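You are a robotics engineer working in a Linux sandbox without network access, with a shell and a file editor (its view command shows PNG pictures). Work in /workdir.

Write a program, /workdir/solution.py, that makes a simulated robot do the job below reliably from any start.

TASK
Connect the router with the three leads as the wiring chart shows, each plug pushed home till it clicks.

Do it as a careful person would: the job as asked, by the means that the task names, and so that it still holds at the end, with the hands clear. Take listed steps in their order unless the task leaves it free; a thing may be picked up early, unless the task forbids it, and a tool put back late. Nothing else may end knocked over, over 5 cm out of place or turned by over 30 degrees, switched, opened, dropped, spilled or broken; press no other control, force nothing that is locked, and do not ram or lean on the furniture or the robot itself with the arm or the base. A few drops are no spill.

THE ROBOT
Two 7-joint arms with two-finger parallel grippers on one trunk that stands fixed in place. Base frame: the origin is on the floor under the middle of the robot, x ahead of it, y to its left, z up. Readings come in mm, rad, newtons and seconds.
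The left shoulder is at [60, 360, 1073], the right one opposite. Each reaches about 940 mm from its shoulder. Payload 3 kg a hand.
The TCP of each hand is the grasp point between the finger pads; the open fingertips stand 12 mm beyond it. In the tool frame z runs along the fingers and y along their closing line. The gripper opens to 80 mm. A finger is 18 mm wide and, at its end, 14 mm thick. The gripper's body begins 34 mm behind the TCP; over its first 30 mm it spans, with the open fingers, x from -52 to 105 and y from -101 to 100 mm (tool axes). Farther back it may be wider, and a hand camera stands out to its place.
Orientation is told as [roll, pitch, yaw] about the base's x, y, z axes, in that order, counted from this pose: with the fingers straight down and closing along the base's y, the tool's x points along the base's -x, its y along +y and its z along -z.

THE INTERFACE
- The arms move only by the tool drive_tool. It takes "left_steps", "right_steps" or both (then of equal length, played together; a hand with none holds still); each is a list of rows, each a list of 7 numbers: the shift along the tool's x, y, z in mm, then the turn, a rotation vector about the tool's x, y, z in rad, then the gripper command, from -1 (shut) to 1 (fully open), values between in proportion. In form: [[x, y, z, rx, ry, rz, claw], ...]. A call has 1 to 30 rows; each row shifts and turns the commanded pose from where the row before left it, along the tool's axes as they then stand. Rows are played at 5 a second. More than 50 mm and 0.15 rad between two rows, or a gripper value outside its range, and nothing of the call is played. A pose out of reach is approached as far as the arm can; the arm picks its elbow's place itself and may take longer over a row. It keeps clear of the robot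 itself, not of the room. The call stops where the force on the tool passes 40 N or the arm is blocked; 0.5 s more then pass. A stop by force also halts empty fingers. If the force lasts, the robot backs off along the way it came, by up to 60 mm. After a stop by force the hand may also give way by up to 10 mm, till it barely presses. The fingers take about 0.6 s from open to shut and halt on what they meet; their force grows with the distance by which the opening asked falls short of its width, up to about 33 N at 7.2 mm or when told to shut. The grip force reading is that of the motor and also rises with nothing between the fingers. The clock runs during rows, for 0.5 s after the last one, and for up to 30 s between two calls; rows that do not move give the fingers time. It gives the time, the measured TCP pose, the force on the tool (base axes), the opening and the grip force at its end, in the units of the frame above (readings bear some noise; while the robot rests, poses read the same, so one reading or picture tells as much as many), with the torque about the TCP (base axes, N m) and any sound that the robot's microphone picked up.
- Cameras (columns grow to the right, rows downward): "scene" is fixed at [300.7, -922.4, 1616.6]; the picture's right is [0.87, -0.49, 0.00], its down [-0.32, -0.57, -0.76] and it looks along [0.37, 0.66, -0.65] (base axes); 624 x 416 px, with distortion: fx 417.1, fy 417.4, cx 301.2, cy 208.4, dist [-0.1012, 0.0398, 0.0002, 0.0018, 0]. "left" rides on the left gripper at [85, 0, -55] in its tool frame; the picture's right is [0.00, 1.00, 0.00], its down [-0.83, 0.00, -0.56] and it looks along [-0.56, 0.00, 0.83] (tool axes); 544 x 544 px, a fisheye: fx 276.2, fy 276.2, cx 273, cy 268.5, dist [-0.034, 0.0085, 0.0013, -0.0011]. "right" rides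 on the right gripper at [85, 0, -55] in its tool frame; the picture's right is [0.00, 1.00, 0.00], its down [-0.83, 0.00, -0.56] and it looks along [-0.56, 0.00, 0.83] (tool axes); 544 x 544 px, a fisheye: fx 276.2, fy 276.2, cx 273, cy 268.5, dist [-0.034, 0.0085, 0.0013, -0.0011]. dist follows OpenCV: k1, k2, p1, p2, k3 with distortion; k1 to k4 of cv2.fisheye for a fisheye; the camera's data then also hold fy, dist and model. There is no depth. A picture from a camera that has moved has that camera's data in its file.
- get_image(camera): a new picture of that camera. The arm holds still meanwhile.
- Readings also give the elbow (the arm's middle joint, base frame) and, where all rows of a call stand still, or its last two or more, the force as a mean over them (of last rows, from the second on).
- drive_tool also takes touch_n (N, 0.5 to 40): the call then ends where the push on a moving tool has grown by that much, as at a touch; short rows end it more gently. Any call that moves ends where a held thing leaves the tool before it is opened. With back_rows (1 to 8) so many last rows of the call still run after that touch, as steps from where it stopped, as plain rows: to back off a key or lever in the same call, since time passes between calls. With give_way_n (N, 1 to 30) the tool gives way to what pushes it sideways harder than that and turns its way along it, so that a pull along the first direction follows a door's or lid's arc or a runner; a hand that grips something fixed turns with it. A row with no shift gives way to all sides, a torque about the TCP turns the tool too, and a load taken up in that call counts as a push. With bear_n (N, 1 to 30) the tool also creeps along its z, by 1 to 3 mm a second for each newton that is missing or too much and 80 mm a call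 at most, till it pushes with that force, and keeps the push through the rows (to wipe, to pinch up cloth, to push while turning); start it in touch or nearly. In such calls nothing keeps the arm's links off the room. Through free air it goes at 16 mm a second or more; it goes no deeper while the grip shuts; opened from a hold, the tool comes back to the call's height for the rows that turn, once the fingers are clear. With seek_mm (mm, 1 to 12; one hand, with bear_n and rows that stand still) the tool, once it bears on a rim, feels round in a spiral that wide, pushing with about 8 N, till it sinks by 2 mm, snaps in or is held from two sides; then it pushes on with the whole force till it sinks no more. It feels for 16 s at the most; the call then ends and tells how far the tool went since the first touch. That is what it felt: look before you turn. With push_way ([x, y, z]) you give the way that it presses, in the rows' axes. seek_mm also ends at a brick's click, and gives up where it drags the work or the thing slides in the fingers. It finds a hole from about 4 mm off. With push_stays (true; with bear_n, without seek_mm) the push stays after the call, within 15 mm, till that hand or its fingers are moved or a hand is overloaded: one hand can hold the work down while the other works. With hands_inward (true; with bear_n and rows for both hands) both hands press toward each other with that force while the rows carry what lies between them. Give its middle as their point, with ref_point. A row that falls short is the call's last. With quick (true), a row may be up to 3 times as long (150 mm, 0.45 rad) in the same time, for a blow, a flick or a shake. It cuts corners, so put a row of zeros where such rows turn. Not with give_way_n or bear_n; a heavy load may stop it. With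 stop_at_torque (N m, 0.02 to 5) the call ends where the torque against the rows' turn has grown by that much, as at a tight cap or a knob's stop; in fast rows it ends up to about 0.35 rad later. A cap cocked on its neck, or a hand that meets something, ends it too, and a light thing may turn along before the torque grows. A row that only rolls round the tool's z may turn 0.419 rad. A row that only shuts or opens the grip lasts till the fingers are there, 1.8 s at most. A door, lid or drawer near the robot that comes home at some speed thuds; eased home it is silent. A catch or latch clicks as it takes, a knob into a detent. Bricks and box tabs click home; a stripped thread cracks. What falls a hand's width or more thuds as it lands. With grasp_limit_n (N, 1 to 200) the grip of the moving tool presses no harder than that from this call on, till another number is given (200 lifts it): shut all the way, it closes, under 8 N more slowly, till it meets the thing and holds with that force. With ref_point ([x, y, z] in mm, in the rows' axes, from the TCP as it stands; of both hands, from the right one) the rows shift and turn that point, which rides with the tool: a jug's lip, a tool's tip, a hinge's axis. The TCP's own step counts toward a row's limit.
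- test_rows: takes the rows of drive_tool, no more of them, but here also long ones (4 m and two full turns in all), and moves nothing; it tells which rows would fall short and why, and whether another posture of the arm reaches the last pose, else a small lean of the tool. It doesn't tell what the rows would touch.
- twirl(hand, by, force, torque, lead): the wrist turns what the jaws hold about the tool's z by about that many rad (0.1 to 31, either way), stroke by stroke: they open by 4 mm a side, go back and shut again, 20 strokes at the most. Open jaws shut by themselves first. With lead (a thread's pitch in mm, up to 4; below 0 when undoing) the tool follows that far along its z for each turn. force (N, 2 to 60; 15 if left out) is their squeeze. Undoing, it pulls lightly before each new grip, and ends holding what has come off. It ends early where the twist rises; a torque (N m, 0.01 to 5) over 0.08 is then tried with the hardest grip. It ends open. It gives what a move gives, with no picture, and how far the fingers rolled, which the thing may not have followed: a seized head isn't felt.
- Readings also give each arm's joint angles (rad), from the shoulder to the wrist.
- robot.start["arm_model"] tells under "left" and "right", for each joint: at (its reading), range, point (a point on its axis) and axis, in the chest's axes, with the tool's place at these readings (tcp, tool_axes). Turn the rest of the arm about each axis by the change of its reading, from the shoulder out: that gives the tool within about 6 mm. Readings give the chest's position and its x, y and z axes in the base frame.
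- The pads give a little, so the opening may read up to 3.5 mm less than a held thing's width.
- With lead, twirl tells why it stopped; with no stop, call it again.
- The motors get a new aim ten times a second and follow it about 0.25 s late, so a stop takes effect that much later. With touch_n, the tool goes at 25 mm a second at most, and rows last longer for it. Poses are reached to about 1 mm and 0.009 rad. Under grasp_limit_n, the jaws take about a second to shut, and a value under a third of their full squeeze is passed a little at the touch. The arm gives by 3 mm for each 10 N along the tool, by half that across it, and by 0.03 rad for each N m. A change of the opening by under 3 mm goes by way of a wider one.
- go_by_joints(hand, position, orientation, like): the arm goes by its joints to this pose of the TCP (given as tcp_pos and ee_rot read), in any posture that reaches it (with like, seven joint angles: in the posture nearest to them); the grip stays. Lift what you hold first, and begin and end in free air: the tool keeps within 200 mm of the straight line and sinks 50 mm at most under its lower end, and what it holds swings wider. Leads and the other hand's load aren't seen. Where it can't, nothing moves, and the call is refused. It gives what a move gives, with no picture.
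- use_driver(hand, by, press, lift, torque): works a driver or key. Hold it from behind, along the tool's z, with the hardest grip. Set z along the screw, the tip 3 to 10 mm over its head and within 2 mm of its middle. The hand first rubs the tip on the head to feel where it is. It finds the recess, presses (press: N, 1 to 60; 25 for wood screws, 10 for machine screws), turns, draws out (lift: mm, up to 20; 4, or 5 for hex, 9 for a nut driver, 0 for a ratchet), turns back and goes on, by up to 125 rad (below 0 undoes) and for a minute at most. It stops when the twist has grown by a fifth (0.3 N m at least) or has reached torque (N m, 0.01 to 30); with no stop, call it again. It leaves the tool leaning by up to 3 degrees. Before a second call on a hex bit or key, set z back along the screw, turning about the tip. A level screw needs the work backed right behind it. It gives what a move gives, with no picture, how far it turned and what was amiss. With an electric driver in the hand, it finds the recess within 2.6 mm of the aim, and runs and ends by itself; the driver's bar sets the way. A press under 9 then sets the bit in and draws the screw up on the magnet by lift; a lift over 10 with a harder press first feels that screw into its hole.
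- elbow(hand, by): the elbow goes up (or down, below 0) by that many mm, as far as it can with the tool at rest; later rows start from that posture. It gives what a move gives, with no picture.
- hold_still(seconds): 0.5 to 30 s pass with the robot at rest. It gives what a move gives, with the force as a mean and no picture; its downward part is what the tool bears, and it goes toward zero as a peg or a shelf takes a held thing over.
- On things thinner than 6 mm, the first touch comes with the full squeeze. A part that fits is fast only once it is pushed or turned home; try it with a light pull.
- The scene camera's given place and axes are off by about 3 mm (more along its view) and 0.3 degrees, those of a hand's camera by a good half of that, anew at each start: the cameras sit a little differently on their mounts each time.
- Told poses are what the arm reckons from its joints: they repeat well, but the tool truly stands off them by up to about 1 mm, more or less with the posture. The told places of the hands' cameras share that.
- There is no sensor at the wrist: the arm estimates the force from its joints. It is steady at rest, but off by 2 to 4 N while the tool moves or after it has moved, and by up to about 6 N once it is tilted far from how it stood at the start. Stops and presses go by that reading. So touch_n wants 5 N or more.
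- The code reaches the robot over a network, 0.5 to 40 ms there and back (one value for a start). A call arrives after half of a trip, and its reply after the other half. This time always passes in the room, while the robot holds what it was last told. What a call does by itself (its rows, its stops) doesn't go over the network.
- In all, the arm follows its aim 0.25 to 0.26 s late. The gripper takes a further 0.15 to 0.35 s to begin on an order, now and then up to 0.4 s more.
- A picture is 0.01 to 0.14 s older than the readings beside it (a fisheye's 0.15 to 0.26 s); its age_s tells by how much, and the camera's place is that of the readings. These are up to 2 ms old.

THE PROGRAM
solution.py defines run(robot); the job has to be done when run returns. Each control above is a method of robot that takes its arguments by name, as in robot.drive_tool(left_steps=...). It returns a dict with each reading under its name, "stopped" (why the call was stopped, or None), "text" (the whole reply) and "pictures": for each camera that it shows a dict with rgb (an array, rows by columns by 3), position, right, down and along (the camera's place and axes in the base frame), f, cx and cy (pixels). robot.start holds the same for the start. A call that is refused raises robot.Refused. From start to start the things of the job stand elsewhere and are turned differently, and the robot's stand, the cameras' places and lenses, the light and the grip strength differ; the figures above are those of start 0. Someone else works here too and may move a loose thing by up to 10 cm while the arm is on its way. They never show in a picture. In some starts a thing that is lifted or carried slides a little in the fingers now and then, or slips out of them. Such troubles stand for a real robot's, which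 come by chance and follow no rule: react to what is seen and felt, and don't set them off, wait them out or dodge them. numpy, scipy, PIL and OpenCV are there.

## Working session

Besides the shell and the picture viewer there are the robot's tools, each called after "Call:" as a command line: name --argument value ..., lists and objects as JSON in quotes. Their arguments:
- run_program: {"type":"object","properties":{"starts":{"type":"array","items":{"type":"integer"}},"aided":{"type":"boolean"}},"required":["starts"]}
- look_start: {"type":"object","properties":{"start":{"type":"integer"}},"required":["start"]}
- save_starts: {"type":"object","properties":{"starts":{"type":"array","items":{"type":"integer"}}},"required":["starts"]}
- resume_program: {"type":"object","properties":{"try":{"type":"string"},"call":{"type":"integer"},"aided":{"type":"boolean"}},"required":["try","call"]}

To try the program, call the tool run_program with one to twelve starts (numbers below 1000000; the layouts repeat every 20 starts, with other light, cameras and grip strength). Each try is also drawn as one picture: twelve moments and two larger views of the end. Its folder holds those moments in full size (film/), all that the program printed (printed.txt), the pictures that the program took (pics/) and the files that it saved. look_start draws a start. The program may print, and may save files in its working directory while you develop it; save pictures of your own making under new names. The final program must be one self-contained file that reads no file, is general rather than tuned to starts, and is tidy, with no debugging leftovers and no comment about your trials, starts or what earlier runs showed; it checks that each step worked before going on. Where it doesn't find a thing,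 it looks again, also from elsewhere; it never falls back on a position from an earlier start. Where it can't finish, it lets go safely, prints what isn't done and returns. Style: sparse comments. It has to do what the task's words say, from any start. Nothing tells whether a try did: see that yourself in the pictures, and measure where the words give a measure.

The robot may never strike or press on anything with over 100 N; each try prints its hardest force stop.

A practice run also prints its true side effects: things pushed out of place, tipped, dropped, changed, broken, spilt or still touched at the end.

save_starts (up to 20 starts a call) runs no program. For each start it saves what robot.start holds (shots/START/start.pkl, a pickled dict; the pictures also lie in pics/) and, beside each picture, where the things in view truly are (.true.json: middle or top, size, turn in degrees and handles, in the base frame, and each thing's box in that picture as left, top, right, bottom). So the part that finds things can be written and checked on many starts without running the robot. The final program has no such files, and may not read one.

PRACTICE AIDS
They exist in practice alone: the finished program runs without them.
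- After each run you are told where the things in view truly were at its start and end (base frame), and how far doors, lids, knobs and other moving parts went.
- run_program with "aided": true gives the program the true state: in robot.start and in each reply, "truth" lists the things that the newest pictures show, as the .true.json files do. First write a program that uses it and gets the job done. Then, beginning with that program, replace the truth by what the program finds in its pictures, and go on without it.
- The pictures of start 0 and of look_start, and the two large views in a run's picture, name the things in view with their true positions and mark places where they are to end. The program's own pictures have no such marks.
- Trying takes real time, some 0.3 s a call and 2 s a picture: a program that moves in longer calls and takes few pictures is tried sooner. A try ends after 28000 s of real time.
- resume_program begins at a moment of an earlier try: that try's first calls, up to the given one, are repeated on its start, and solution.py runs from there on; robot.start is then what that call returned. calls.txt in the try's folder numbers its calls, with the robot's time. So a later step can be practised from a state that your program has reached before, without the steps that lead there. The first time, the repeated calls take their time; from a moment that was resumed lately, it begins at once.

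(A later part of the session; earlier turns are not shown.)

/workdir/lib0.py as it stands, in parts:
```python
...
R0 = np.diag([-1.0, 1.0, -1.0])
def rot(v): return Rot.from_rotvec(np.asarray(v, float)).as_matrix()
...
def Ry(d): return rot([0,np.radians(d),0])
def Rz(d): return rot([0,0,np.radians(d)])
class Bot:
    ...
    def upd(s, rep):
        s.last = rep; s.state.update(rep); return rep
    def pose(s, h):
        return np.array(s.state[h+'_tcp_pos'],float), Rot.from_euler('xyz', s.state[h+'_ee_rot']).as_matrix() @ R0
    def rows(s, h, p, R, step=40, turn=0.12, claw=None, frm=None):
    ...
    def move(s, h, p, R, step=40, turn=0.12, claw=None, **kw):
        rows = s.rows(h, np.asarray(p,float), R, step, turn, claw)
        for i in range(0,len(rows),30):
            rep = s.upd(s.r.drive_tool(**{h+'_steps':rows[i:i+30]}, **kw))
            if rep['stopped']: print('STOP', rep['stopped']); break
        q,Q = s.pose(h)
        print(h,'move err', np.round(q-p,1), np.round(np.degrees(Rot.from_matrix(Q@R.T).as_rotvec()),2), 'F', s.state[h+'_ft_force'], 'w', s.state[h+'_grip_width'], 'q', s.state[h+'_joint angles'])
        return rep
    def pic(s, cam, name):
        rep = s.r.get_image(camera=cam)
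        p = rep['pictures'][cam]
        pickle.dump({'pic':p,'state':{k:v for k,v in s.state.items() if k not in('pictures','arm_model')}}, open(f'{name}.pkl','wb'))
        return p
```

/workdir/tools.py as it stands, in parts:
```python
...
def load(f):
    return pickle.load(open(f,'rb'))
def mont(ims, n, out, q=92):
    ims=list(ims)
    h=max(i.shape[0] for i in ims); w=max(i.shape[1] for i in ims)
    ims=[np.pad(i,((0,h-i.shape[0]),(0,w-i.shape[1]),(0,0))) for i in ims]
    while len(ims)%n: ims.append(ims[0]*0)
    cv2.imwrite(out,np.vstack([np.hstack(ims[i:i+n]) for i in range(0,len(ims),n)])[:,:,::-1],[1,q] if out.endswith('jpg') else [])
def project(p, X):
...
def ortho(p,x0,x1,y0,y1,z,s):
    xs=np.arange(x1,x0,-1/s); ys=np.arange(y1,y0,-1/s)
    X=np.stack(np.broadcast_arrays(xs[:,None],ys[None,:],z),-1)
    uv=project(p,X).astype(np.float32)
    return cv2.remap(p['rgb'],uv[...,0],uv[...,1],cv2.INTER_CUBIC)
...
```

```bash
cd /workdir; cat >> lib0.py <<'EOF'
Z=np.array([0,0,1.0])
def frame(x,z):
    z=np.asarray(z,float)/np.linalg.norm(z); x=np.asarray(x,float); x=x-z*(x@z); x/=np.linalg.norm(x)
    return np.stack([x,np.cross(z,x),z],1)
def pickR(n,b):
    b=np.radians(b); n=np.asarray(n,float)
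    return frame(np.cos(b)*n+np.sin(b)*Z, np.sin(b)*n-np.cos(b)*Z)
CAM=np.array([85,0,-55.]); CAMR=np.array([[0,1,0],[-.827,0,-.562],[-.562,0,.827]]).T
def lookat(c,t,up=Z):
    al=np.asarray(t,float)-c; al/=np.linalg.norm(al); dn=np.asarray(up,float)-al*(al@up); dn/=np.linalg.norm(dn)
    R=np.stack([np.cross(dn,al),dn,al],1)@CAMR.T
    R=Rot.from_matrix(R).as_matrix()
    return np.asarray(c,float)-R@CAM,R
def truth(b,cam,key):
    r=b.r.get_image(camera=cam)
    t=r['truth']; t=t['things'] if isinstance(t,dict) else t
    for th in t:
        if key in th['name'] and 'plug' in th['name']: print('   T',{k:v for k,v in th.items() if k not in('box','size')})
def grip(b,h,c,n=4):
    b.claw[h]=c; r=b.upd(b.r.drive_tool(**{h+'_steps':[[0,0,0,0,0,0,c]]*n})); print('grip',b.state[h+'_grip_width'],b.state[h+'_grip_force'],b.state[h+'_ft_force'])
EOF
cat lib0.py > solution.py; cat >> solution.py <<'EOF'
def run(robot):
    b = Bot(robot)
    b.move('right', *lookat(np.array([560,-250,930.]),[720,80,850]))
    n=np.array([np.sin(np.radians(1)),np.cos(np.radians(1)),0]); R=pickR(n,42)
    p=np.array([603,193,816.5])-5.5*n
    b.move('left',p+60*Z,R,claw=-0.2); b.pic('left','a0')
    b.move('left',p+8*Z,R); 
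    b.move('left',p-8*Z,R,step=4,touch_n=6); print(b.last['text']); b.pic('right','a1')
    z=b.pose('left')[0][2]; p[2]=z+1
    b.move('left',p,R)
    grip(b,'left',-1); b.pic('left','a2')
    b.move('left',p+60*Z,R,step=15); b.pic('left','a3'); truth(b,'right','yellow')
    R2=Ry(-48)@R0
    b.move('left',[700,100,900],R2,step=15,turn=0.08); b.pic('left','a4'); b.pic('right','a5')
    b.move('left',[771,35,890],R2,step=15); b.pic('left','a6'); b.pic('right','a7'); truth(b,'right','yellow'); b.pic('scene','a8')
    r=b.upd(robot.drive_tool(left_steps=b.rows('left',np.array([771,35,870.]),R2,step=4),touch_n=6)); print(r['text'])
    truth(b,'right','yellow')
    r=b.upd(robot.drive_tool(left_steps=[[0,0,0,0,0,0,-1]]*3,bear_n=20,seek_mm=5,push_way=list(map(float,R2.T@-Z)))); print(r['text']); print(r.keys())
    b.pic('left','a9'); b.pic('right','a10');truth(b,'right','yellow')
    grip(b,'left',-0.3)
    p,R=b.pose('left'); b.move('left',p-60*R[:,2],R); b.pic('left','a11')
    b.move('left',[600,300,1050],R0)
    b.move('right',[680,-100,980],R0); b.pic('right','a12'); b.pic('scene','a13');truth(b,'right','yellow')
EOF
```

```text
(no output)
```

Call:
run_program --starts '[0]' --aided true

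```text
start 0: the program ran to its end; ended at 38 s after 34 calls; force stops 0; side effects: none; picture: runs/003_start0/film.png
truly, at the start (base frame, mm): blue lead middle [694.0, -12.0, 803.0]; blue plug middle [697.0, 180.0, 806.0], turned -1.0 degrees; blue plug middle [692.0, -205.0, 806.0], turned 179.0 degrees; yellow lead middle [598.0, 0.0, 803.0]; yellow plug middle [603.0, 193.0, 806.0], turned -1.0 degrees; yellow plug middle [594.0, -192.0, 806.0], turned 179.0 degrees; black lead middle [621.0, -152.0, 803.0]; black plug middle [632.0, 38.0, 806.0], turned -3.0 degrees; black plug middle [610.0, -343.0, 806.0], turned 177.0 degrees
truly, at the end (base frame, mm): blue lead middle [694.0, -12.0, 803.0]; blue plug middle [697.0, 180.0, 806.0], turned -1.0 degrees; blue plug middle [692.0, -205.0, 806.0], turned 179.0 degrees; yellow lead middle [742.0, -81.0, 882.0]; yellow plug middle [783.0, 38.0, 858.0], turned 90.0 degrees; yellow plug middle [617.0, -184.0, 812.0], turned 104.0 degrees; black lead middle [621.0, -152.0, 803.0]; black plug middle [632.0, 38.0, 806.0], turned -3.0 degrees; black plug middle [610.0, -343.0, 806.0], turned 177.0 degrees; remote control middle [720.0, -400.0, 809.0], turned 160.0 degrees; folded blue t-shirt middle [652.0, 509.0, 771.0], turned -89.0 degrees; folded blue t-shirt middle [655.0, 513.0, 750.0], turned -91.0 degrees
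truly, parts that move: top sideboard drawer slides from 0 (shut) to 308 (open) mm: 0 at the start, 0 to 0 on the way, 0 at the end; left sideboard door turns from 0 (shut) to 108 (open) degrees: 0 at the start, 0 to 0 on the way, 0 at the end
_z': [797.0, 829.0]}
time: 29.4
left_tcp_pos: [773.5, 38.3, 863.9]
left_ee_rot: [-0.007, -0.854, 0.008]
left_ft_force: [-1.0, -0.9, 0.1]
left_mean force: [-0.87, 0.4, 7.29]
left_moment: [-0.1, -0.03, 0.01]
left_grip_width: 14.3
left_grip_force: 33.3
left_joint angles: [0.915, 0.956, -0.679, 1.614, -0.789, -0.056, 1.497]
left_elbow: [281.0, 158.1, 1203.0]
right_tcp_pos: [603.2, -160.5, 948.8]
right_ee_rot: [-0.005, -0.76, 1.122]
right_ft_force: [3.8, -0.5, -1.8]
right_mean force: [3.82, -0.28, -2.14]
right_moment: [0.05, -0.08, 0.2]
right_grip_width: 80.0
right_grip_force: 0.1
right_joint angles: [0.407, 0.171, -0.11, 2.286, 1.403, 0.548, -2.025]
right_elbow: [187.1, -315.0, 1370.1]
left joints allow a turn about the tool's z of: [5.411, -2.269]
the left tool went since the first touch: [1.8, 3.2, -13.0]
chest position: [0.0, 0.2, 1073.0]
chest axes: [[1.0, 0.0, 0.0], [0.0, 1.0, -0.0001], [0.0, 0.0001, 1.0]]
heard: snap
stopped in row 3 (left hand): it sank and bears again, or is held from two sides; the commanded pose is now the measured one
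dict_keys(['stopped', 'text', 'time', 'left_tcp_pos', 'left_ee_rot', 'left_ft_force', 'left_mean force', 'left_moment', 'left_grip_width', 'left_grip_force', 'left_joint angles', 'left_elbow', 'right_tcp_pos', 'right_ee_rot', 'right_ft_force', 'right_mean force', 'right_moment', 'right_grip_width', 'right_grip_force', 'right_joint angles', 'right_elbow', "left joints allow a turn about the tool's z of", 'the left tool went since the first touch', 'chest position', 'chest axes', 'heard', 'stopped in row 3 (left hand)', 'truth', 'pictures'])
   T {'name': 'yellow plug', 'centre': [783.0, 38.0, 858.0], 'yaw': 90.0, 'tilt': 0, 'foot_top_z': [833.0, 884.0]}
   T {'name': 'yellow plug', 'centre': [617.0, -184.0, 812.0], 'yaw': 104.0, 'tilt': 77, 'foot_top_z': [797.0, 827.0]}
grip 28.3 0.0 [-1.3, -0.4, -0.8]
left move err [-0.2  0.1 -0.2] [ 0.04  0.   -0.07] F [-1.1, 0.7, -2.1] w 28.3 q [1.08, 0.822, -0.799, 1.817, -0.822, -0.077, 1.532]
left move err [-0.7 -0.3  0.1] [-0.29  0.   -0.11] F [-0.6, -0.2, -0.4] w 28.3 q [0.131, 0.005, -0.021, 2.117, 0.005, 1.018, 0.105]
right move err [-0.2  0.4 -0.1] [ 0.   -0.11  0.  ] F [-0.9, 0.8, -1.8] w 80.0 q [0.799, 0.506, -0.475, 1.662, 0.26, 1.035, 0.243]
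   T {'name': 'yellow plug', 'centre': [783.0, 38.0, 858.0], 'yaw': 90.0, 'tilt': 0, 'foot_top_z': [833.0, 884.0]}
   T {'name': 'yellow plug', 'centre': [617.0, -184.0, 812.0], 'yaw': 104.0, 'tilt': 77, 'foot_top_z': [797.0, 827.0]}
```

```bash
cd /workdir; grep -v -E "^(right_|left_elbow|chest|left_joint|left_moment|left joints|dict_keys)" runs/003_start0/printed.txt | cut -c1-200 | head -48; python3 -c "
from tools import *
d='runs/003_start0'
mont([load(f'{d}/a{i}.pkl')['pic']['rgb'][::-1,::-1] for i in [0,1,2,3,5,6,7,10,12]],3,'v/a.jpg')
"
```

```text
right move err [-0.2  0.2  0.3] [-0.07 -0.38  0.03] F [0.2, -0.9, 0.5] w 80.0 q [0.408, 0.171, -0.11, 2.286, 1.405, 0.55, -2.028]
left move err [-0.2 -1.1  0. ] [ 0.12  0.17 -0.12] F [-1.0, -0.5, 0.6] w 31.9 q [0.403, 0.536, 0.101, 1.866, -0.733, 1.25, -0.668]
left move err [0.1 0.5 0.2] [ 0.05 -0.09 -0.01] F [-1.1, -0.5, 0.1] w 31.9 q [0.407, 0.635, 0.087, 1.848, -0.761, 1.183, -0.611]
STOP stopped in row 5 (left hand): the force on the tool changed by as much as was asked; the commanded pose now lies on the row's line, as far along as the tool got
left move err [0.8 0.3 6.3] [-0.   -0.13  0.07] F [-1.1, -0.9, 0.5] w 31.9 q [0.407, 0.654, 0.086, 1.841, -0.766, 1.171, -0.6]
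time: 9.1
left_tcp_pos: [603.7, 187.8, 814.8]
left_ee_rot: [0.003, 0.733, -1.585]
left_ft_force: [-1.1, -0.9, 0.5]
left_grip_width: 31.9
left_grip_force: 0.4
stopped in row 5 (left hand): the force on the tool changed by as much as was asked; the commanded pose now lies on the row's line, as far along as the tool got
left move err [-0.6 -0.1  0.1] [-0.01 -0.21  0.11] F [-0.7, -0.7, -0.6] w 31.9 q [0.408, 0.649, 0.086, 1.847, -0.766, 1.169, -0.597]
grip 14.3 32.8 [-0.8, 0.0, 0.1]
left move err [-0.1  0.5  0.2] [0.11 0.13 0.01] F [0.4, 1.0, -1.2] w 14.3 q [0.401, 0.534, 0.101, 1.869, -0.731, 1.248, -0.667]
   T {'name': 'yellow plug', 'centre': [603.0, 194.0, 867.0], 'yaw': -1.0, 'tilt': 91, 'foot_top_z': [860.0, 874.0]}
   T {'name': 'yellow plug', 'centre': [594.0, -182.0, 806.0], 'yaw': 179.0, 'tilt': 90, 'foot_top_z': [800.0, 813.0]}
left move err [ 0.  -0.6  0.3] [-0.19 -0.01 -0.21] F [-0.9, 1.3, -1.8] w 14.3 q [1.206, 0.846, -1.016, 2.007, -0.867, -0.283, 1.6]
left move err [-0.1  0.4  0.2] [-0.15 -0.19  0.  ] F [-0.6, -1.0, -1.1] w 14.3 q [0.876, 0.867, -0.611, 1.637, -0.817, 0.0, 1.447]
   T {'name': 'yellow plug', 'centre': [781.0, 36.0, 884.0], 'yaw': 90.0, 'tilt': 1, 'foot_top_z': [859.0, 910.0]}
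   T {'name': 'yellow plug', 'centre': [616.0, -182.0, 813.0], 'yaw': 104.0, 'tilt': 75, 'foot_top_z': [797.0, 829.0]}
time: 23.0
left_tcp_pos: [771.2, 35.0, 876.9]
left_ee_rot: [-0.002, -0.841, 0.001]
left_ft_force: [-0.4, -0.6, -0.4]
left_grip_width: 14.3
left_grip_force: 32.9
stopped in row 6 (left hand): the force on the tool changed by as much as was asked; the commanded pose now lies on the row's line, as far along as the tool got
   T {'name': 'yellow plug', 'centre': [781.0, 35.0, 871.0], 'yaw': 90.0, 'tilt': 1, 'foot_top_z': [846.0, 897.0]}
   T {'name': 'yellow plug', 'centre': [616.0, -184.0, 813.0], 'yaw': 104.0, 'tilt': 75, 'foot_top_z': [797.0, 829.0]}
time: 29.4
left_tcp_pos: [773.5, 38.3, 863.9]
left_ee_rot: [-0.007, -0.854, 0.008]
left_ft_force: [-1.0, -0.9, 0.1]
left_mean force: [-0.87, 0.4, 7.29]
left_grip_width: 14.3
left_grip_force: 33.3
the left tool went since the first touch: [1.8, 3.2, -13.0]
heard: snap
stopped in row 3 (left hand): it sank and bears again, or is held from two sides; the commanded pose is now the measured one
   T {'name': 'yellow plug', 'centre': [783.0, 38.0, 858.0], 'yaw': 90.0, 'tilt': 0, 'foot_top_z': [833.0, 884.0]}
   T {'name': 'yellow plug', 'centre': [617.0, -184.0, 812.0], 'yaw': 104.0, 'tilt': 77, 'foot_top_z': [797.0, 827.0]}
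grip 28.3 0.0 [-1.3, -0.4, -0.8]
left move err [-0.2  0.1 -0.2] [ 0.04  0.   -0.07] F [-1.1, 0.7, -2.1] w 28.3 q [1.08, 0.822, -0.799, 1.817, -0.822, -0.077, 1.532]
left move err [-0.7 -0.3  0.1] [-0.29  0.   -0.11] F [-0.6, -0.2, -0.4] w 28.3 q [0.131, 0.005, -0.021, 2.117, 0.005, 1.018, 0.105]
right move err [-0.2  0.4 -0.1] [ 0.   -0.11  0.  ] F [-0.9, 0.8, -1.8] w 80.0 q [0.799, 0.506, -0.475, 1.662, 0.26, 1.035, 0.243]
   T {'name': 'yellow plug', 'centre': [783.0, 38.0, 858.0], 'yaw': 90.0, 'tilt': 0, 'foot_top_z': [833.0, 884.0]}
   T {'name': 'yellow plug', 'centre': [617.0, -184.0, 812.0], 'yaw': 104.0, 'tilt': 77, 'foot_top_z': [797.0, 827.0]}
```

View /workdir/v/a.jpg

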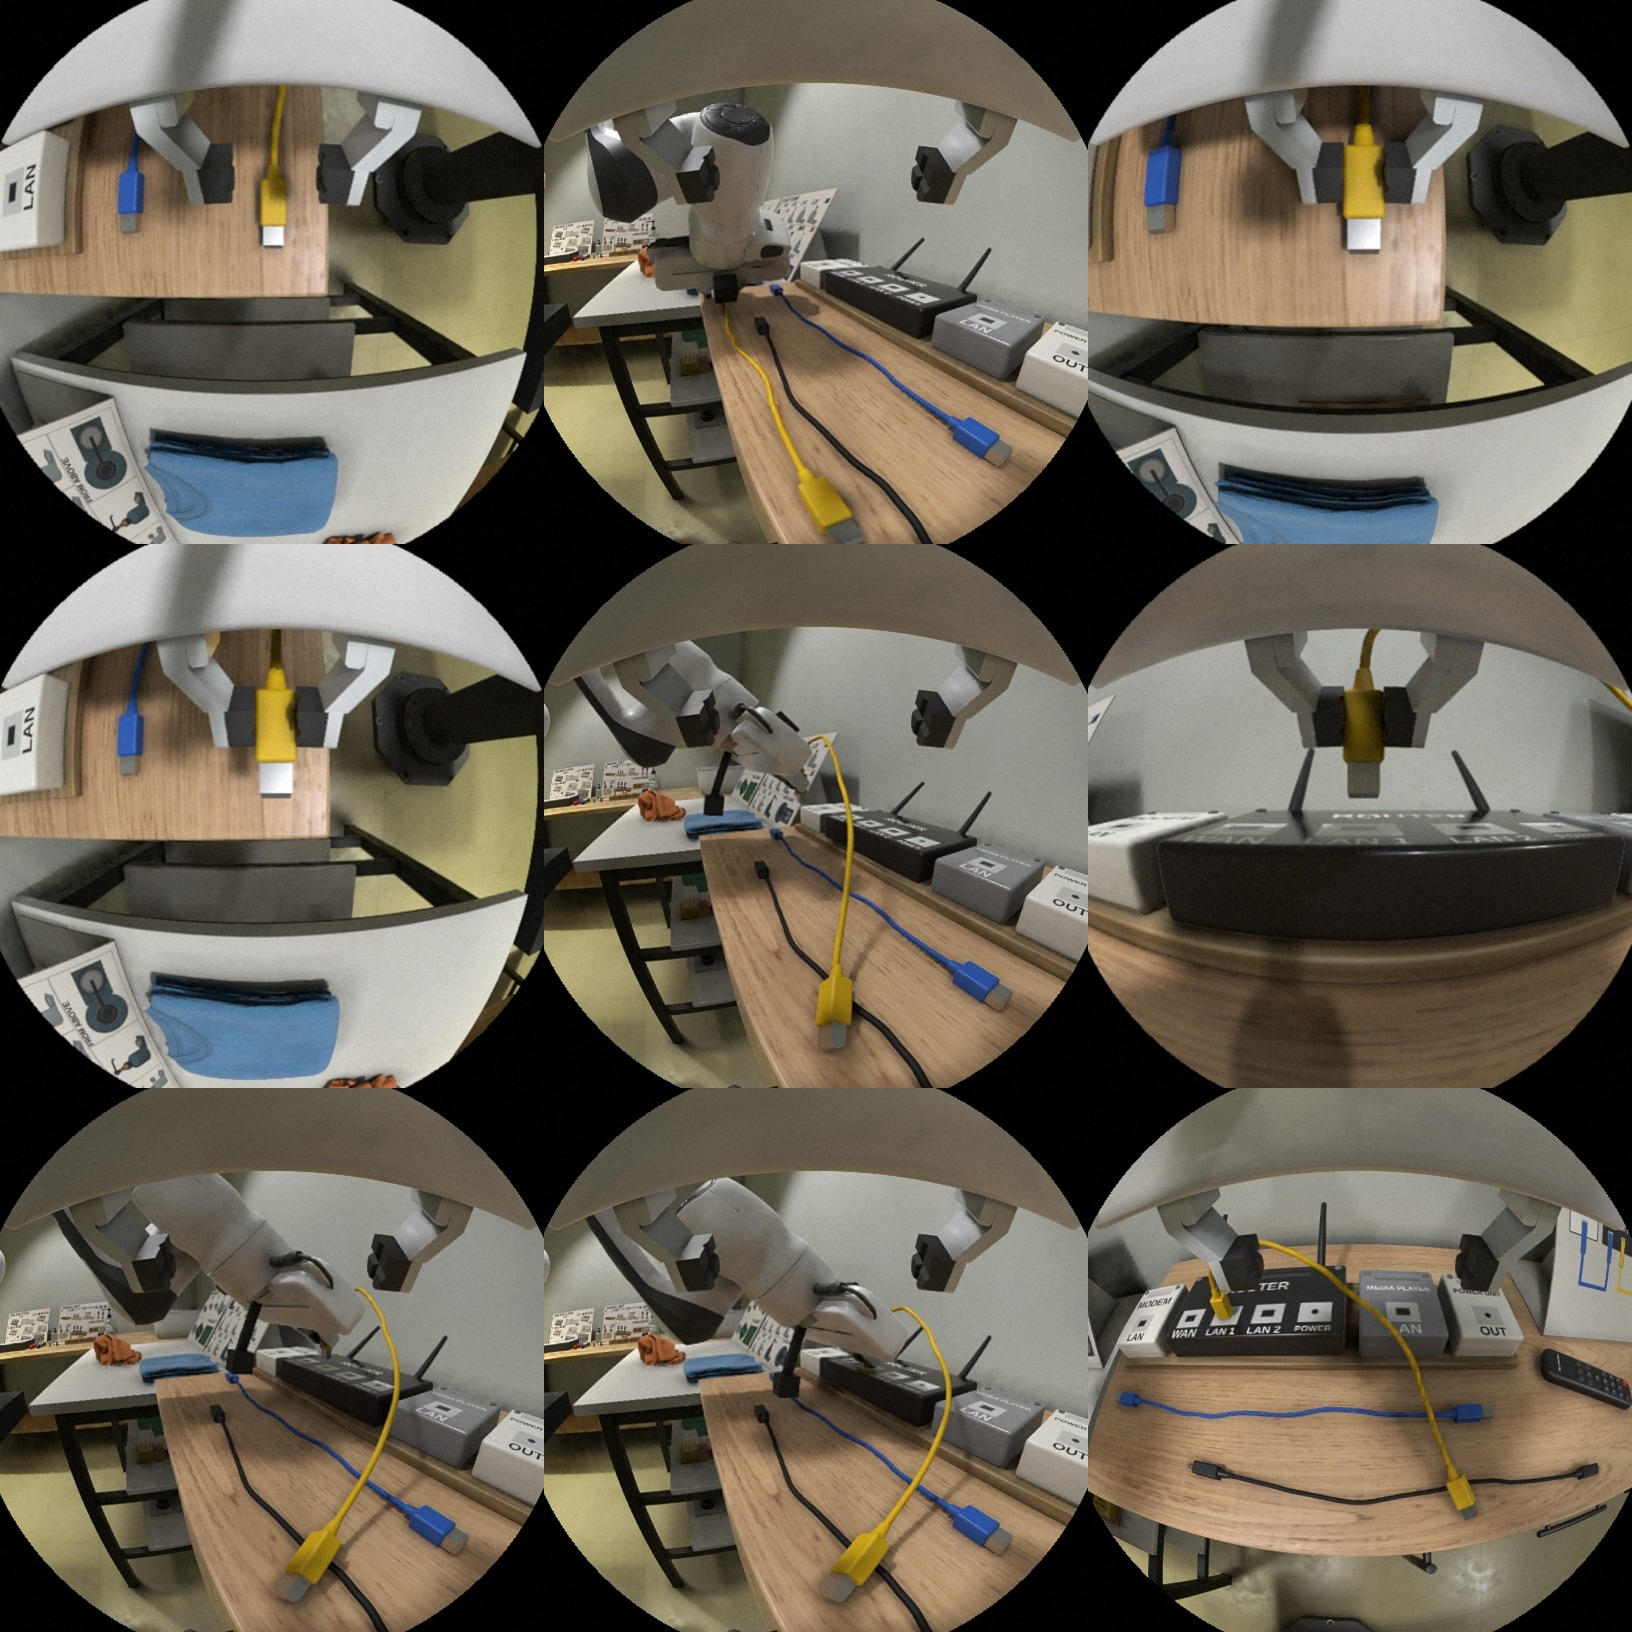

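```bash
cd /workdir; cat > t2.py <<'EOF'
from tools import *
S={0:(0,0),1:(0,0),2:(0,0),3:(0,50),4:(0,0),5:(0,100),6:(0,0),7:(-50,-50),8:(0,0),9:(-50,-50),10:(0,50),11:(0,50),12:(0,0),13:(0,50),14:(0,50),15:(0,100),16:(0,50),17:(0,150),18:(0,100),19:(0,50)}
ims=[]
for s in range(20):
    d=load(f'shots/{s}/start.pkl'); dx,dy=S[s]
    im=ortho(d['pictures']['right' if s in(9,) else 'left'],550+dx,770+dx,-370+dy,250+dy,804,.7)
    p=d['pictures']['scene']
    u=np.linspace(200,-200,200)[None,:,None]; v=np.linspace(110,-110,im.shape[0])[:,None,None]
    X=np.array([880+dx,-575+dy,933])+u*np.array([0,1,0])+v*np.array([.36,0,.93]); uv=project(p,X).astype(np.float32)
    im=np.hstack([im,cv2.remap(p['rgb'],uv[...,0],uv[...,1],cv2.INTER_CUBIC)]); cv2.putText(im,str(s),(5,20),0,.7,(255,0,0),2); ims.append(im)
mont(ims,3,'v/a.jpg')
EOF
python3 t2.py
cat lib0.py > solution.py; cat >> solution.py <<'EOF'
def run(robot):
    b = Bot(robot)
    n=np.array([np.sin(np.radians(1)),np.cos(np.radians(1)),0]); R=pickR(n,10)
    c=np.array([603,193,806.5])
    for roll,yaw in [(0,0),(8,0),(15,0),(0,10),(0,20)]:
        Q=Rz(yaw)@rot(n*np.radians(roll))
        p=c+Q@(-3*n+9*Z)
        b.move('left',p+30*Z,Q@R,claw=-0.2); b.move('left',p,Q@R,step=10)
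        print('roll',roll,'yaw',yaw); grip(b,'left',-1); b.move('left',p+10*Z,Q@R,step=10); truth(b,'left','yellow'); b.move('left',c-3*n+9*Z,R,step=5); grip(b,'left',-0.2); b.move('left',p+30*Z,R)
        t=robot.get_image(camera='left')['truth']; t=t['things'] if isinstance(t,dict) else t
        c=np.array(max([x['centre'] for x in t if x['name']=='yellow plug'],key=lambda c:c[1])); c[2]=806.5
EOF
```

```text
(no output)
```

Call:
run_program --starts '[0]' --aided true

```text
start 0: the program ran to its end; ended at 45 s after 45 calls; force stops 0; side effects: none; picture: runs/004_start0/film.png
truly, at the start (base frame, mm): blue lead middle [694.0, -12.0, 803.0]; blue plug middle [697.0, 180.0, 806.0], turned -1.0 degrees; blue plug middle [692.0, -205.0, 806.0], turned 179.0 degrees; yellow lead middle [598.0, 0.0, 803.0]; yellow plug middle [603.0, 193.0, 806.0], turned -1.0 degrees; yellow plug middle [594.0, -192.0, 806.0], turned 179.0 degrees; black lead middle [621.0, -152.0, 803.0]; black plug middle [632.0, 38.0, 806.0], turned -3.0 degrees; black plug middle [610.0, -343.0, 806.0], turned 177.0 degrees
truly, at the end (base frame, mm): blue lead middle [694.0, -12.0, 803.0]; blue plug middle [697.0, 180.0, 806.0], turned -1.0 degrees; blue plug middle [692.0, -205.0, 806.0], turned 179.0 degrees; yellow lead middle [606.0, 0.0, 803.0]; yellow plug middle [603.0, 193.0, 806.0], turned 1.0 degrees; yellow plug middle [593.0, -191.0, 806.0], turned 175.0 degrees; black lead middle [621.0, -152.0, 803.0]; black plug middle [632.0, 38.0, 806.0], turned -3.0 degrees; black plug middle [610.0, -343.0, 806.0], turned 177.0 degrees; folded blue t-shirt middle [652.0, 509.0, 771.0], turned -89.0 degrees; folded blue t-shirt middle [655.0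, 513.0, 750.0], turned -91.0 degrees
truly, parts that move: left sideboard door turns from 0 (shut) to 108 (open) degrees: 0 at the start, 0 to 0 on the way, 0 at the end
, 0.148, 1.88, -0.202, 0.993, -1.152]
   T {'name': 'yellow plug', 'centre': [601.0, 193.0, 808.0], 'yaw': -2.0, 'tilt': 90, 'foot_top_z': [800.0, 815.0]}
   T {'name': 'yellow plug', 'centre': [593.0, -192.0, 806.0], 'yaw': 178.0, 'tilt': 90, 'foot_top_z': [800.0, 813.0]}
left move err [ 0.7 -1.   4.8] [ 0.03  0.28 -0.17] F [-3.5, 0.3, 8.0] w 14.0 q [0.246, 0.494, 0.086, 2.084, -0.342, 0.653, -0.986]
grip 32.0 0.0 [-0.5, -0.8, 0.6]
left move err [-0.2  0.5 -4.9] [ 0.19 -0.28  0.37] F [-1.2, -1.0, -1.0] w 32.0 q [0.244, 0.45, 0.089, 2.091, -0.337, 0.681, -0.984]
left move err [-0.2 -0.3  0.7] [-0.2  -0.03 -0.07] F [-0.3, -0.3, -1.7] w 32.0 q [0.255, 0.442, 0.08, 2.079, -0.283, 0.723, -0.866]
left move err [0.  0.2 0.1] [-0.2  -0.03 -0.19] F [-1.9, -0.9, 1.2] w 32.0 q [0.258, 0.508, 0.07, 2.07, -0.304, 0.667, -0.848]
roll 0 yaw 10
grip 14.0 32.4 [-1.3, 0.1, 0.0]
left move err [ 0.1  0.5 -0.9] [0.08 0.41 0.28] F [-1.0, -0.2, -0.5] w 14.0 q [0.257, 0.49, 0.073, 2.065, -0.293, 0.698, -0.85]
   T {'name': 'yellow plug', 'centre': [603.0, 192.0, 816.0], 'yaw': 9.0, 'tilt': 89, 'foot_top_z': [809.0, 823.0]}
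   T {'name': 'yellow plug', 'centre': [593.0, -192.0, 806.0], 'yaw': 179.0, 'tilt': 90, 'foot_top_z': [800.0, 813.0]}
left move err [ 0.3 -0.3  0.7] [-0.32 -0.28  0.08] F [-2.5, -0.6, 0.1] w 14.0 q [0.241, 0.497, 0.087, 2.094, -0.354, 0.628, -0.974]
grip 32.1 0.2 [-2.0, -0.4, 0.4]
left move err [-0.7  0.2  0.4] [-0.03  0.23  0.05] F [-0.9, 0.3, -1.7] w 32.1 q [0.23, 0.436, 0.105, 2.096, -0.33, 0.698, -0.998]
left move err [ 1.3  0.1 -0.1] [ 0.44  0.03 -0.12] F [0.0, -0.1, 0.5] w 32.1 q [0.269, 0.457, 0.066, 2.047, -0.253, 0.763, -0.717]
left move err [-0.1 -0.6  0.3] [-0.26 -0.21 -0.3 ] F [-1.1, -0.6, 0.5] w 32.1 q [0.267, 0.515, 0.063, 2.051, -0.262, 0.696, -0.71]
roll 0 yaw 20
grip 14.2 33.0 [-1.5, -0.8, -0.2]
left move err [-0.5 -0.3 -0.4] [-0.01  0.29  0.06] F [-1.4, -0.1, -1.7] w 14.2 q [0.265, 0.497, 0.066, 2.047, -0.255, 0.726, -0.712]
   T {'name': 'yellow plug', 'centre': [602.0, 192.0, 816.0], 'yaw': 20.0, 'tilt': 90, 'foot_top_z': [810.0, 823.0]}
   T {'name': 'yellow plug', 'centre': [593.0, -190.0, 806.0], 'yaw': 177.0, 'tilt': 90, 'foot_top_z': [800.0, 813.0]}
left move err [0.3 0.1 0.1] [-0.09  0.    0.19] F [-0.4, -0.2, 0.0] w 14.2 q [0.232, 0.503, 0.098, 2.086, -0.361, 0.641, -0.965]
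grip 32.2 0.1 [-0.3, 0.3, 0.2]
left move err [-0.8  0.3 -0.3] [ 0.03  0.11 -0.31] F [-0.5, 0.2, -0.3] w 32.2 q [0.22, 0.436, 0.115, 2.096, -0.34, 0.693, -0.997]
```

```bash
cd /workdir; grep -E "^(roll|grip 1|   T)" runs/004*/printed.txt | grep -v ", -1[0-9][0-9]"
```

```text
roll 0 yaw 0
grip 14.2 32.7 [-0.8, -0.5, 0.0]
   T {'name': 'yellow plug', 'centre': [604.0, 192.0, 817.0], 'yaw': -1.0, 'tilt': 90, 'foot_top_z': [810.0, 823.0]}
roll 8 yaw 0
grip 14.2 32.6 [-0.6, 0.3, 4.3]
   T {'name': 'yellow plug', 'centre': [602.0, 193.0, 814.0], 'yaw': -1.0, 'tilt': 90, 'foot_top_z': [806.0, 822.0]}
roll 15 yaw 0
grip 15.1 33.1 [-1.5, 0.4, 8.7]
   T {'name': 'yellow plug', 'centre': [601.0, 193.0, 808.0], 'yaw': -2.0, 'tilt': 90, 'foot_top_z': [800.0, 815.0]}
roll 0 yaw 10
grip 14.0 32.4 [-1.3, 0.1, 0.0]
   T {'name': 'yellow plug', 'centre': [603.0, 192.0, 816.0], 'yaw': 9.0, 'tilt': 89, 'foot_top_z': [809.0, 823.0]}
roll 0 yaw 20
grip 14.2 33.0 [-1.5, -0.8, -0.2]
   T {'name': 'yellow plug', 'centre': [602.0, 192.0, 816.0], 'yaw': 20.0, 'tilt': 90, 'foot_top_z': [810.0, 823.0]}
```

View /workdir/v/a.jpg

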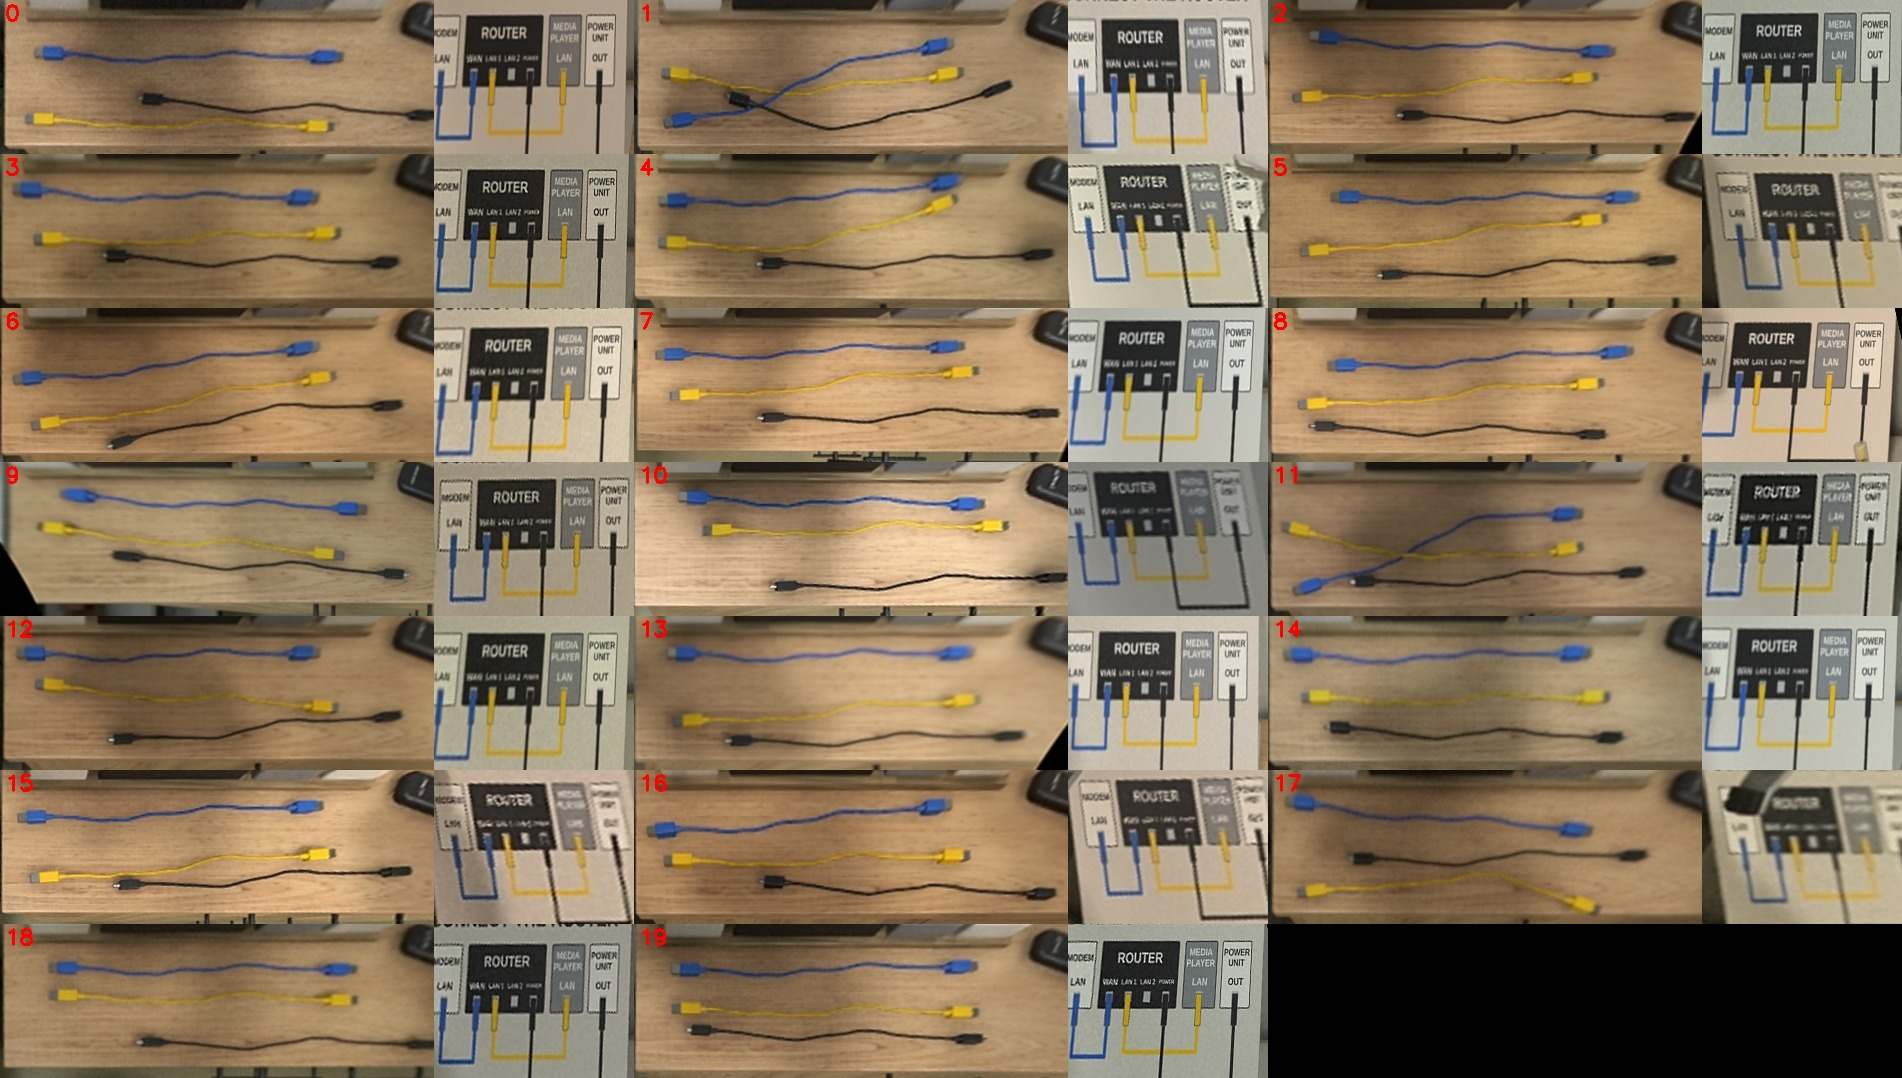

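```bash
cd /workdir; cat lib0.py > solution.py; cat >> solution.py <<'EOF'
def run(robot):
    b = Bot(robot); b.claw['left']=-0.3
    c=np.array([617,-184,812.]); n=np.array([-0.8,-0.6,0]); w=np.cross(Z,n)
    R=pickR(n,10)
    for i,s in enumerate([-70,70,0]):
        b.move('right',c+80*Z+s*w-20*n,R); b.pic('right',f'a{i}')
    p=c-3*n+5*Z
    b.move('right',p+30*Z,R,claw=0); b.move('right',p,R,step=10); b.pic('right','a3'); grip(b,'right',-1); b.pic('right','a4')
    b.move('right',p+25*Z,R,step=20)
    R2=pickR([-1,0,0],0)
    rows=b.rows('right',np.array([545,-80,845.]),pickR([-.9,-.43,0],5),step=30)
    t=robot.test_rows(right_steps=rows+[[0,-900,0,0,0,0,-1]]); print(t)
    t=robot.test_rows(right_steps=rows); print(t)
    b.move('right',[560,-80,850],pickR([-.9,-.43,0],5),step=25)
    b.move('right',[545,38,835],R2,step=25); truth(b,'right','yellow'); b.pic('left','a5')
    grip(b,'right',0); b.pic('right','a6')
    b.move('right',[500,38,920],R2,step=25); b.pic('right','a7'); truth(b,'right','yellow')
    b.move('right',[500,-40,920],R2,step=25); b.pic('right','a8'); truth(b,'right','yellow')
    b.move('right',[500,-150,1050],R2,claw=-0.6)
    b.move('left',*lookat(np.array([560,250,900.]),[600,38,850])); b.pic('left','a9'); truth(b,'left','yellow')
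    b.move('left',*lookat(np.array([470,150,1080.]),[470,-150,1080])); b.pic('left','a10')
    b.move('right',[470,-100,1050],Rz(90)@R0); b.pic('left','a11')
EOF
```

```text
(no output)
```

Call:
resume_program --try "003_start0" --call 34 --aided true

```text
start 0: the program ran to its end; ended at 65 s after 34 calls; force stops 0; side effects: none; picture: runs/005_start0/film.png
truly, at the start (base frame, mm): blue lead middle [694.0, -12.0, 803.0]; blue plug middle [697.0, 180.0, 806.0], turned -1.0 degrees; blue plug middle [692.0, -205.0, 806.0], turned 179.0 degrees; yellow lead middle [598.0, 0.0, 803.0]; yellow plug middle [603.0, 193.0, 806.0], turned -1.0 degrees; yellow plug middle [594.0, -192.0, 806.0], turned 179.0 degrees; black lead middle [621.0, -152.0, 803.0]; black plug middle [632.0, 38.0, 806.0], turned -3.0 degrees; black plug middle [610.0, -343.0, 806.0], turned 177.0 degrees
truly, at the end (base frame, mm): blue lead middle [694.0, -12.0, 803.0]; blue plug middle [697.0, 180.0, 806.0], turned -1.0 degrees; blue plug middle [692.0, -205.0, 806.0], turned 179.0 degrees; yellow lead middle [659.0, 11.0, 861.0]; yellow plug middle [783.0, 38.0, 858.0], turned 90.0 degrees; yellow plug middle [535.0, 4.0, 731.0], turned -46.0 degrees; black lead middle [620.0, -151.0, 803.0]; black plug middle [632.0, 39.0, 806.0], turned -3.0 degrees; black plug middle [610.0, -342.0, 806.0], turned 177.0 degrees
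truly, parts that move: top sideboard drawer slides from 0 (shut) to 308 (open) mm: 0 at the start, 0 to 0 on the way, 0 at the end; left sideboard door turns from 0 (shut) to 108 (open) degrees: 0 at the start, 0 to 0 on the way, 0 at the end
'folded blue t-shirt', 'centre': [652.0, 509.0, 771.0], 'size': [189.0, 229.0, 21.0], 'yaw': -89.0, 'tilt': 0, 'foot_top_z': [758.0, 783.0]}, {'name': 'top sideboard drawer', 'centre': [712.0, -450.0, 630.0], 'handles': [[542.0, -450.0, 660.0]], 'moves': 'slides', 'axis': [-1.0, 0.0, 0.0], 'now': 0.0, 'shut_open': [0.0, 308.0]}, {'name': 'folded blue t-shirt', 'centre': [655.0, 513.0, 750.0], 'size': [189.0, 229.0, 21.0], 'yaw': -91.0, 'tilt': 0, 'foot_top_z': [738.0, 762.0]}], 'pictures': {}}
right move err [0.9 0.1 0.1] [-0.3   0.11 -0.02] F [-1.3, -0.2, -0.1] w 18.9 q [0.881, 0.475, -0.377, 2.056, 0.257, 0.749, -0.108]
right move err [0.5 0.2 0.2] [ 0.17  0.11 -0.11] F [-2.3, 0.7, -2.4] w 18.9 q [1.047, 0.607, -0.375, 1.904, 0.34, 0.689, 0.471]
   T {'name': 'yellow plug', 'centre': [783.0, 38.0, 858.0], 'yaw': 90.0, 'tilt': 0, 'foot_top_z': [833.0, 884.0]}
   T {'name': 'yellow plug', 'centre': [542.0, 38.0, 830.0], 'yaw': 72.0, 'tilt': 66, 'foot_top_z': [811.0, 850.0]}
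grip 39.8 0.1 [-2.3, 1.1, -1.7]
right move err [-0.6 -0.4 -0.4] [ 0.29 -0.   -0.11] F [-0.3, 1.7, 0.5] w 39.8 q [1.183, 0.361, -0.464, 2.049, 0.232, 0.777, 0.579]
   T {'name': 'yellow plug', 'centre': [783.0, 38.0, 858.0], 'yaw': 90.0, 'tilt': 0, 'foot_top_z': [833.0, 884.0]}
   T {'name': 'yellow plug', 'centre': [535.0, 4.0, 731.0], 'yaw': -46.0, 'tilt': 25, 'foot_top_z': [704.0, 758.0]}
right move err [0.1 1.2 0.6] [-0.29 -0.29 -0.  ] F [-2.0, 1.6, 0.2] w 39.8 q [1.141, 0.232, -0.511, 2.231, 0.162, 0.714, 0.518]
   T {'name': 'yellow plug', 'centre': [783.0, 38.0, 858.0], 'yaw': 90.0, 'tilt': 0, 'foot_top_z': [833.0, 884.0]}
   T {'name': 'yellow plug', 'centre': [535.0, 4.0, 731.0], 'yaw': -46.0, 'tilt': 25, 'foot_top_z': [704.0, 758.0]}
right move err [ 0.2 -0.7 -0.3] [ 0.17 -0.17  0.  ] F [-0.6, 0.3, 0.4] w 15.9 q [1.096, -0.195, -0.634, 2.307, -0.134, 0.991, 0.546]
left move err [ 0.1 -0.9 -0. ] [-0.2  -0.12  0.1 ] F [-2.0, 0.1, 0.0] w 28.3 q [0.133, 0.223, 0.145, 2.29, 1.248, 0.665, -2.157]
   T {'name': 'yellow plug', 'centre': [783.0, 38.0, 858.0], 'yaw': 90.0, 'tilt': 0, 'foot_top_z': [833.0, 884.0]}
   T {'name': 'yellow plug', 'centre': [535.0, 4.0, 731.0], 'yaw': -46.0, 'tilt': 25, 'foot_top_z': [704.0, 758.0]}
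left move err [ 0.1  0.1 -0.8] [0.28 0.16 0.04] F [-2.0, -0.4, -0.3] w 28.3 q [0.206, -0.286, 0.201, 2.424, 1.248, 0.986, -1.908]
right move err [-0.8 -0.1  0.2] [-0.23  0.29  0.01] F [-0.1, -0.1, -0.1] w 15.9 q [1.306, -0.211, -0.714, 2.304, -0.162, 1.012, -0.88]
```

```bash
cd /workdir; grep -E "^(grip|\{)" runs/005*/printed.txt | sed "s/'truth.*//" | cut -c1-900; python3 -c "
from tools import *
from lib0 import *
d='runs/005_start0'
L=lambda i:load(f'{d}/a{i}.pkl')
def side(i,ax):
    D=L(i); s=D['state']; p=np.array(s['right_tcp_pos']); R=Rot.from_euler('xyz',s['right_ee_rot']).as_matrix()@R0
    a=np.arange(-130,142,.5); z=np.arange(-240,32,.5)
    X=p+a[None,:,None]*R[:,ax]+z[:,None,None]*R[:,2]; uv=project(D['pic'],X).astype(np.float32)
    im=cv2.remap(D['pic']['rgb'],uv[...,0],uv[...,1],cv2.INTER_CUBIC); im=(255*(im/255.)**.7).astype(np.uint8)
    for t in range(-120,141,20): cv2.line(im,((t+130)*2,0),((t+130)*2,543),(255,0,0) if t else (0,255,0),1); cv2.putText(im,str(t),((t+130)*2,12),0,.35,(255,0,0),1)
    for t in range(-220,31,20): cv2.line(im,(0,(t+240)*2),(543,(t+240)*2),(255,0,0) if t else (0,255,0),1); cv2.putText(im,str(t),(0,(t+240)*2),0,.35,(255,0,0),1)
    return im
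mont([L(i)['pic']['rgb'][::-1,::-1] for i in [2,4,7,9]]+[side(10,0),side(11,1)],3,'v/a.jpg')
"
```

```text
grip 18.9 33.4 [-0.9, 1.6, 1.0]
{'stopped': None, 'text': 'right hand would fall short: row 6 (row 6: the arm is stretched; short by 289.0 mm and 0.0 rad; no clear posture reaches the last pose from here)', 'right hand would fall short': 'row 6 (row 6: the arm is stretched; short by 289.0 mm and 0.0 rad; no clear posture reaches the last pose from here)', 
{'stopped': None, 'text': 'every row is in reach', 'every row is in reach': '', 
grip 39.8 0.1 [-2.3, 1.1, -1.7]
```

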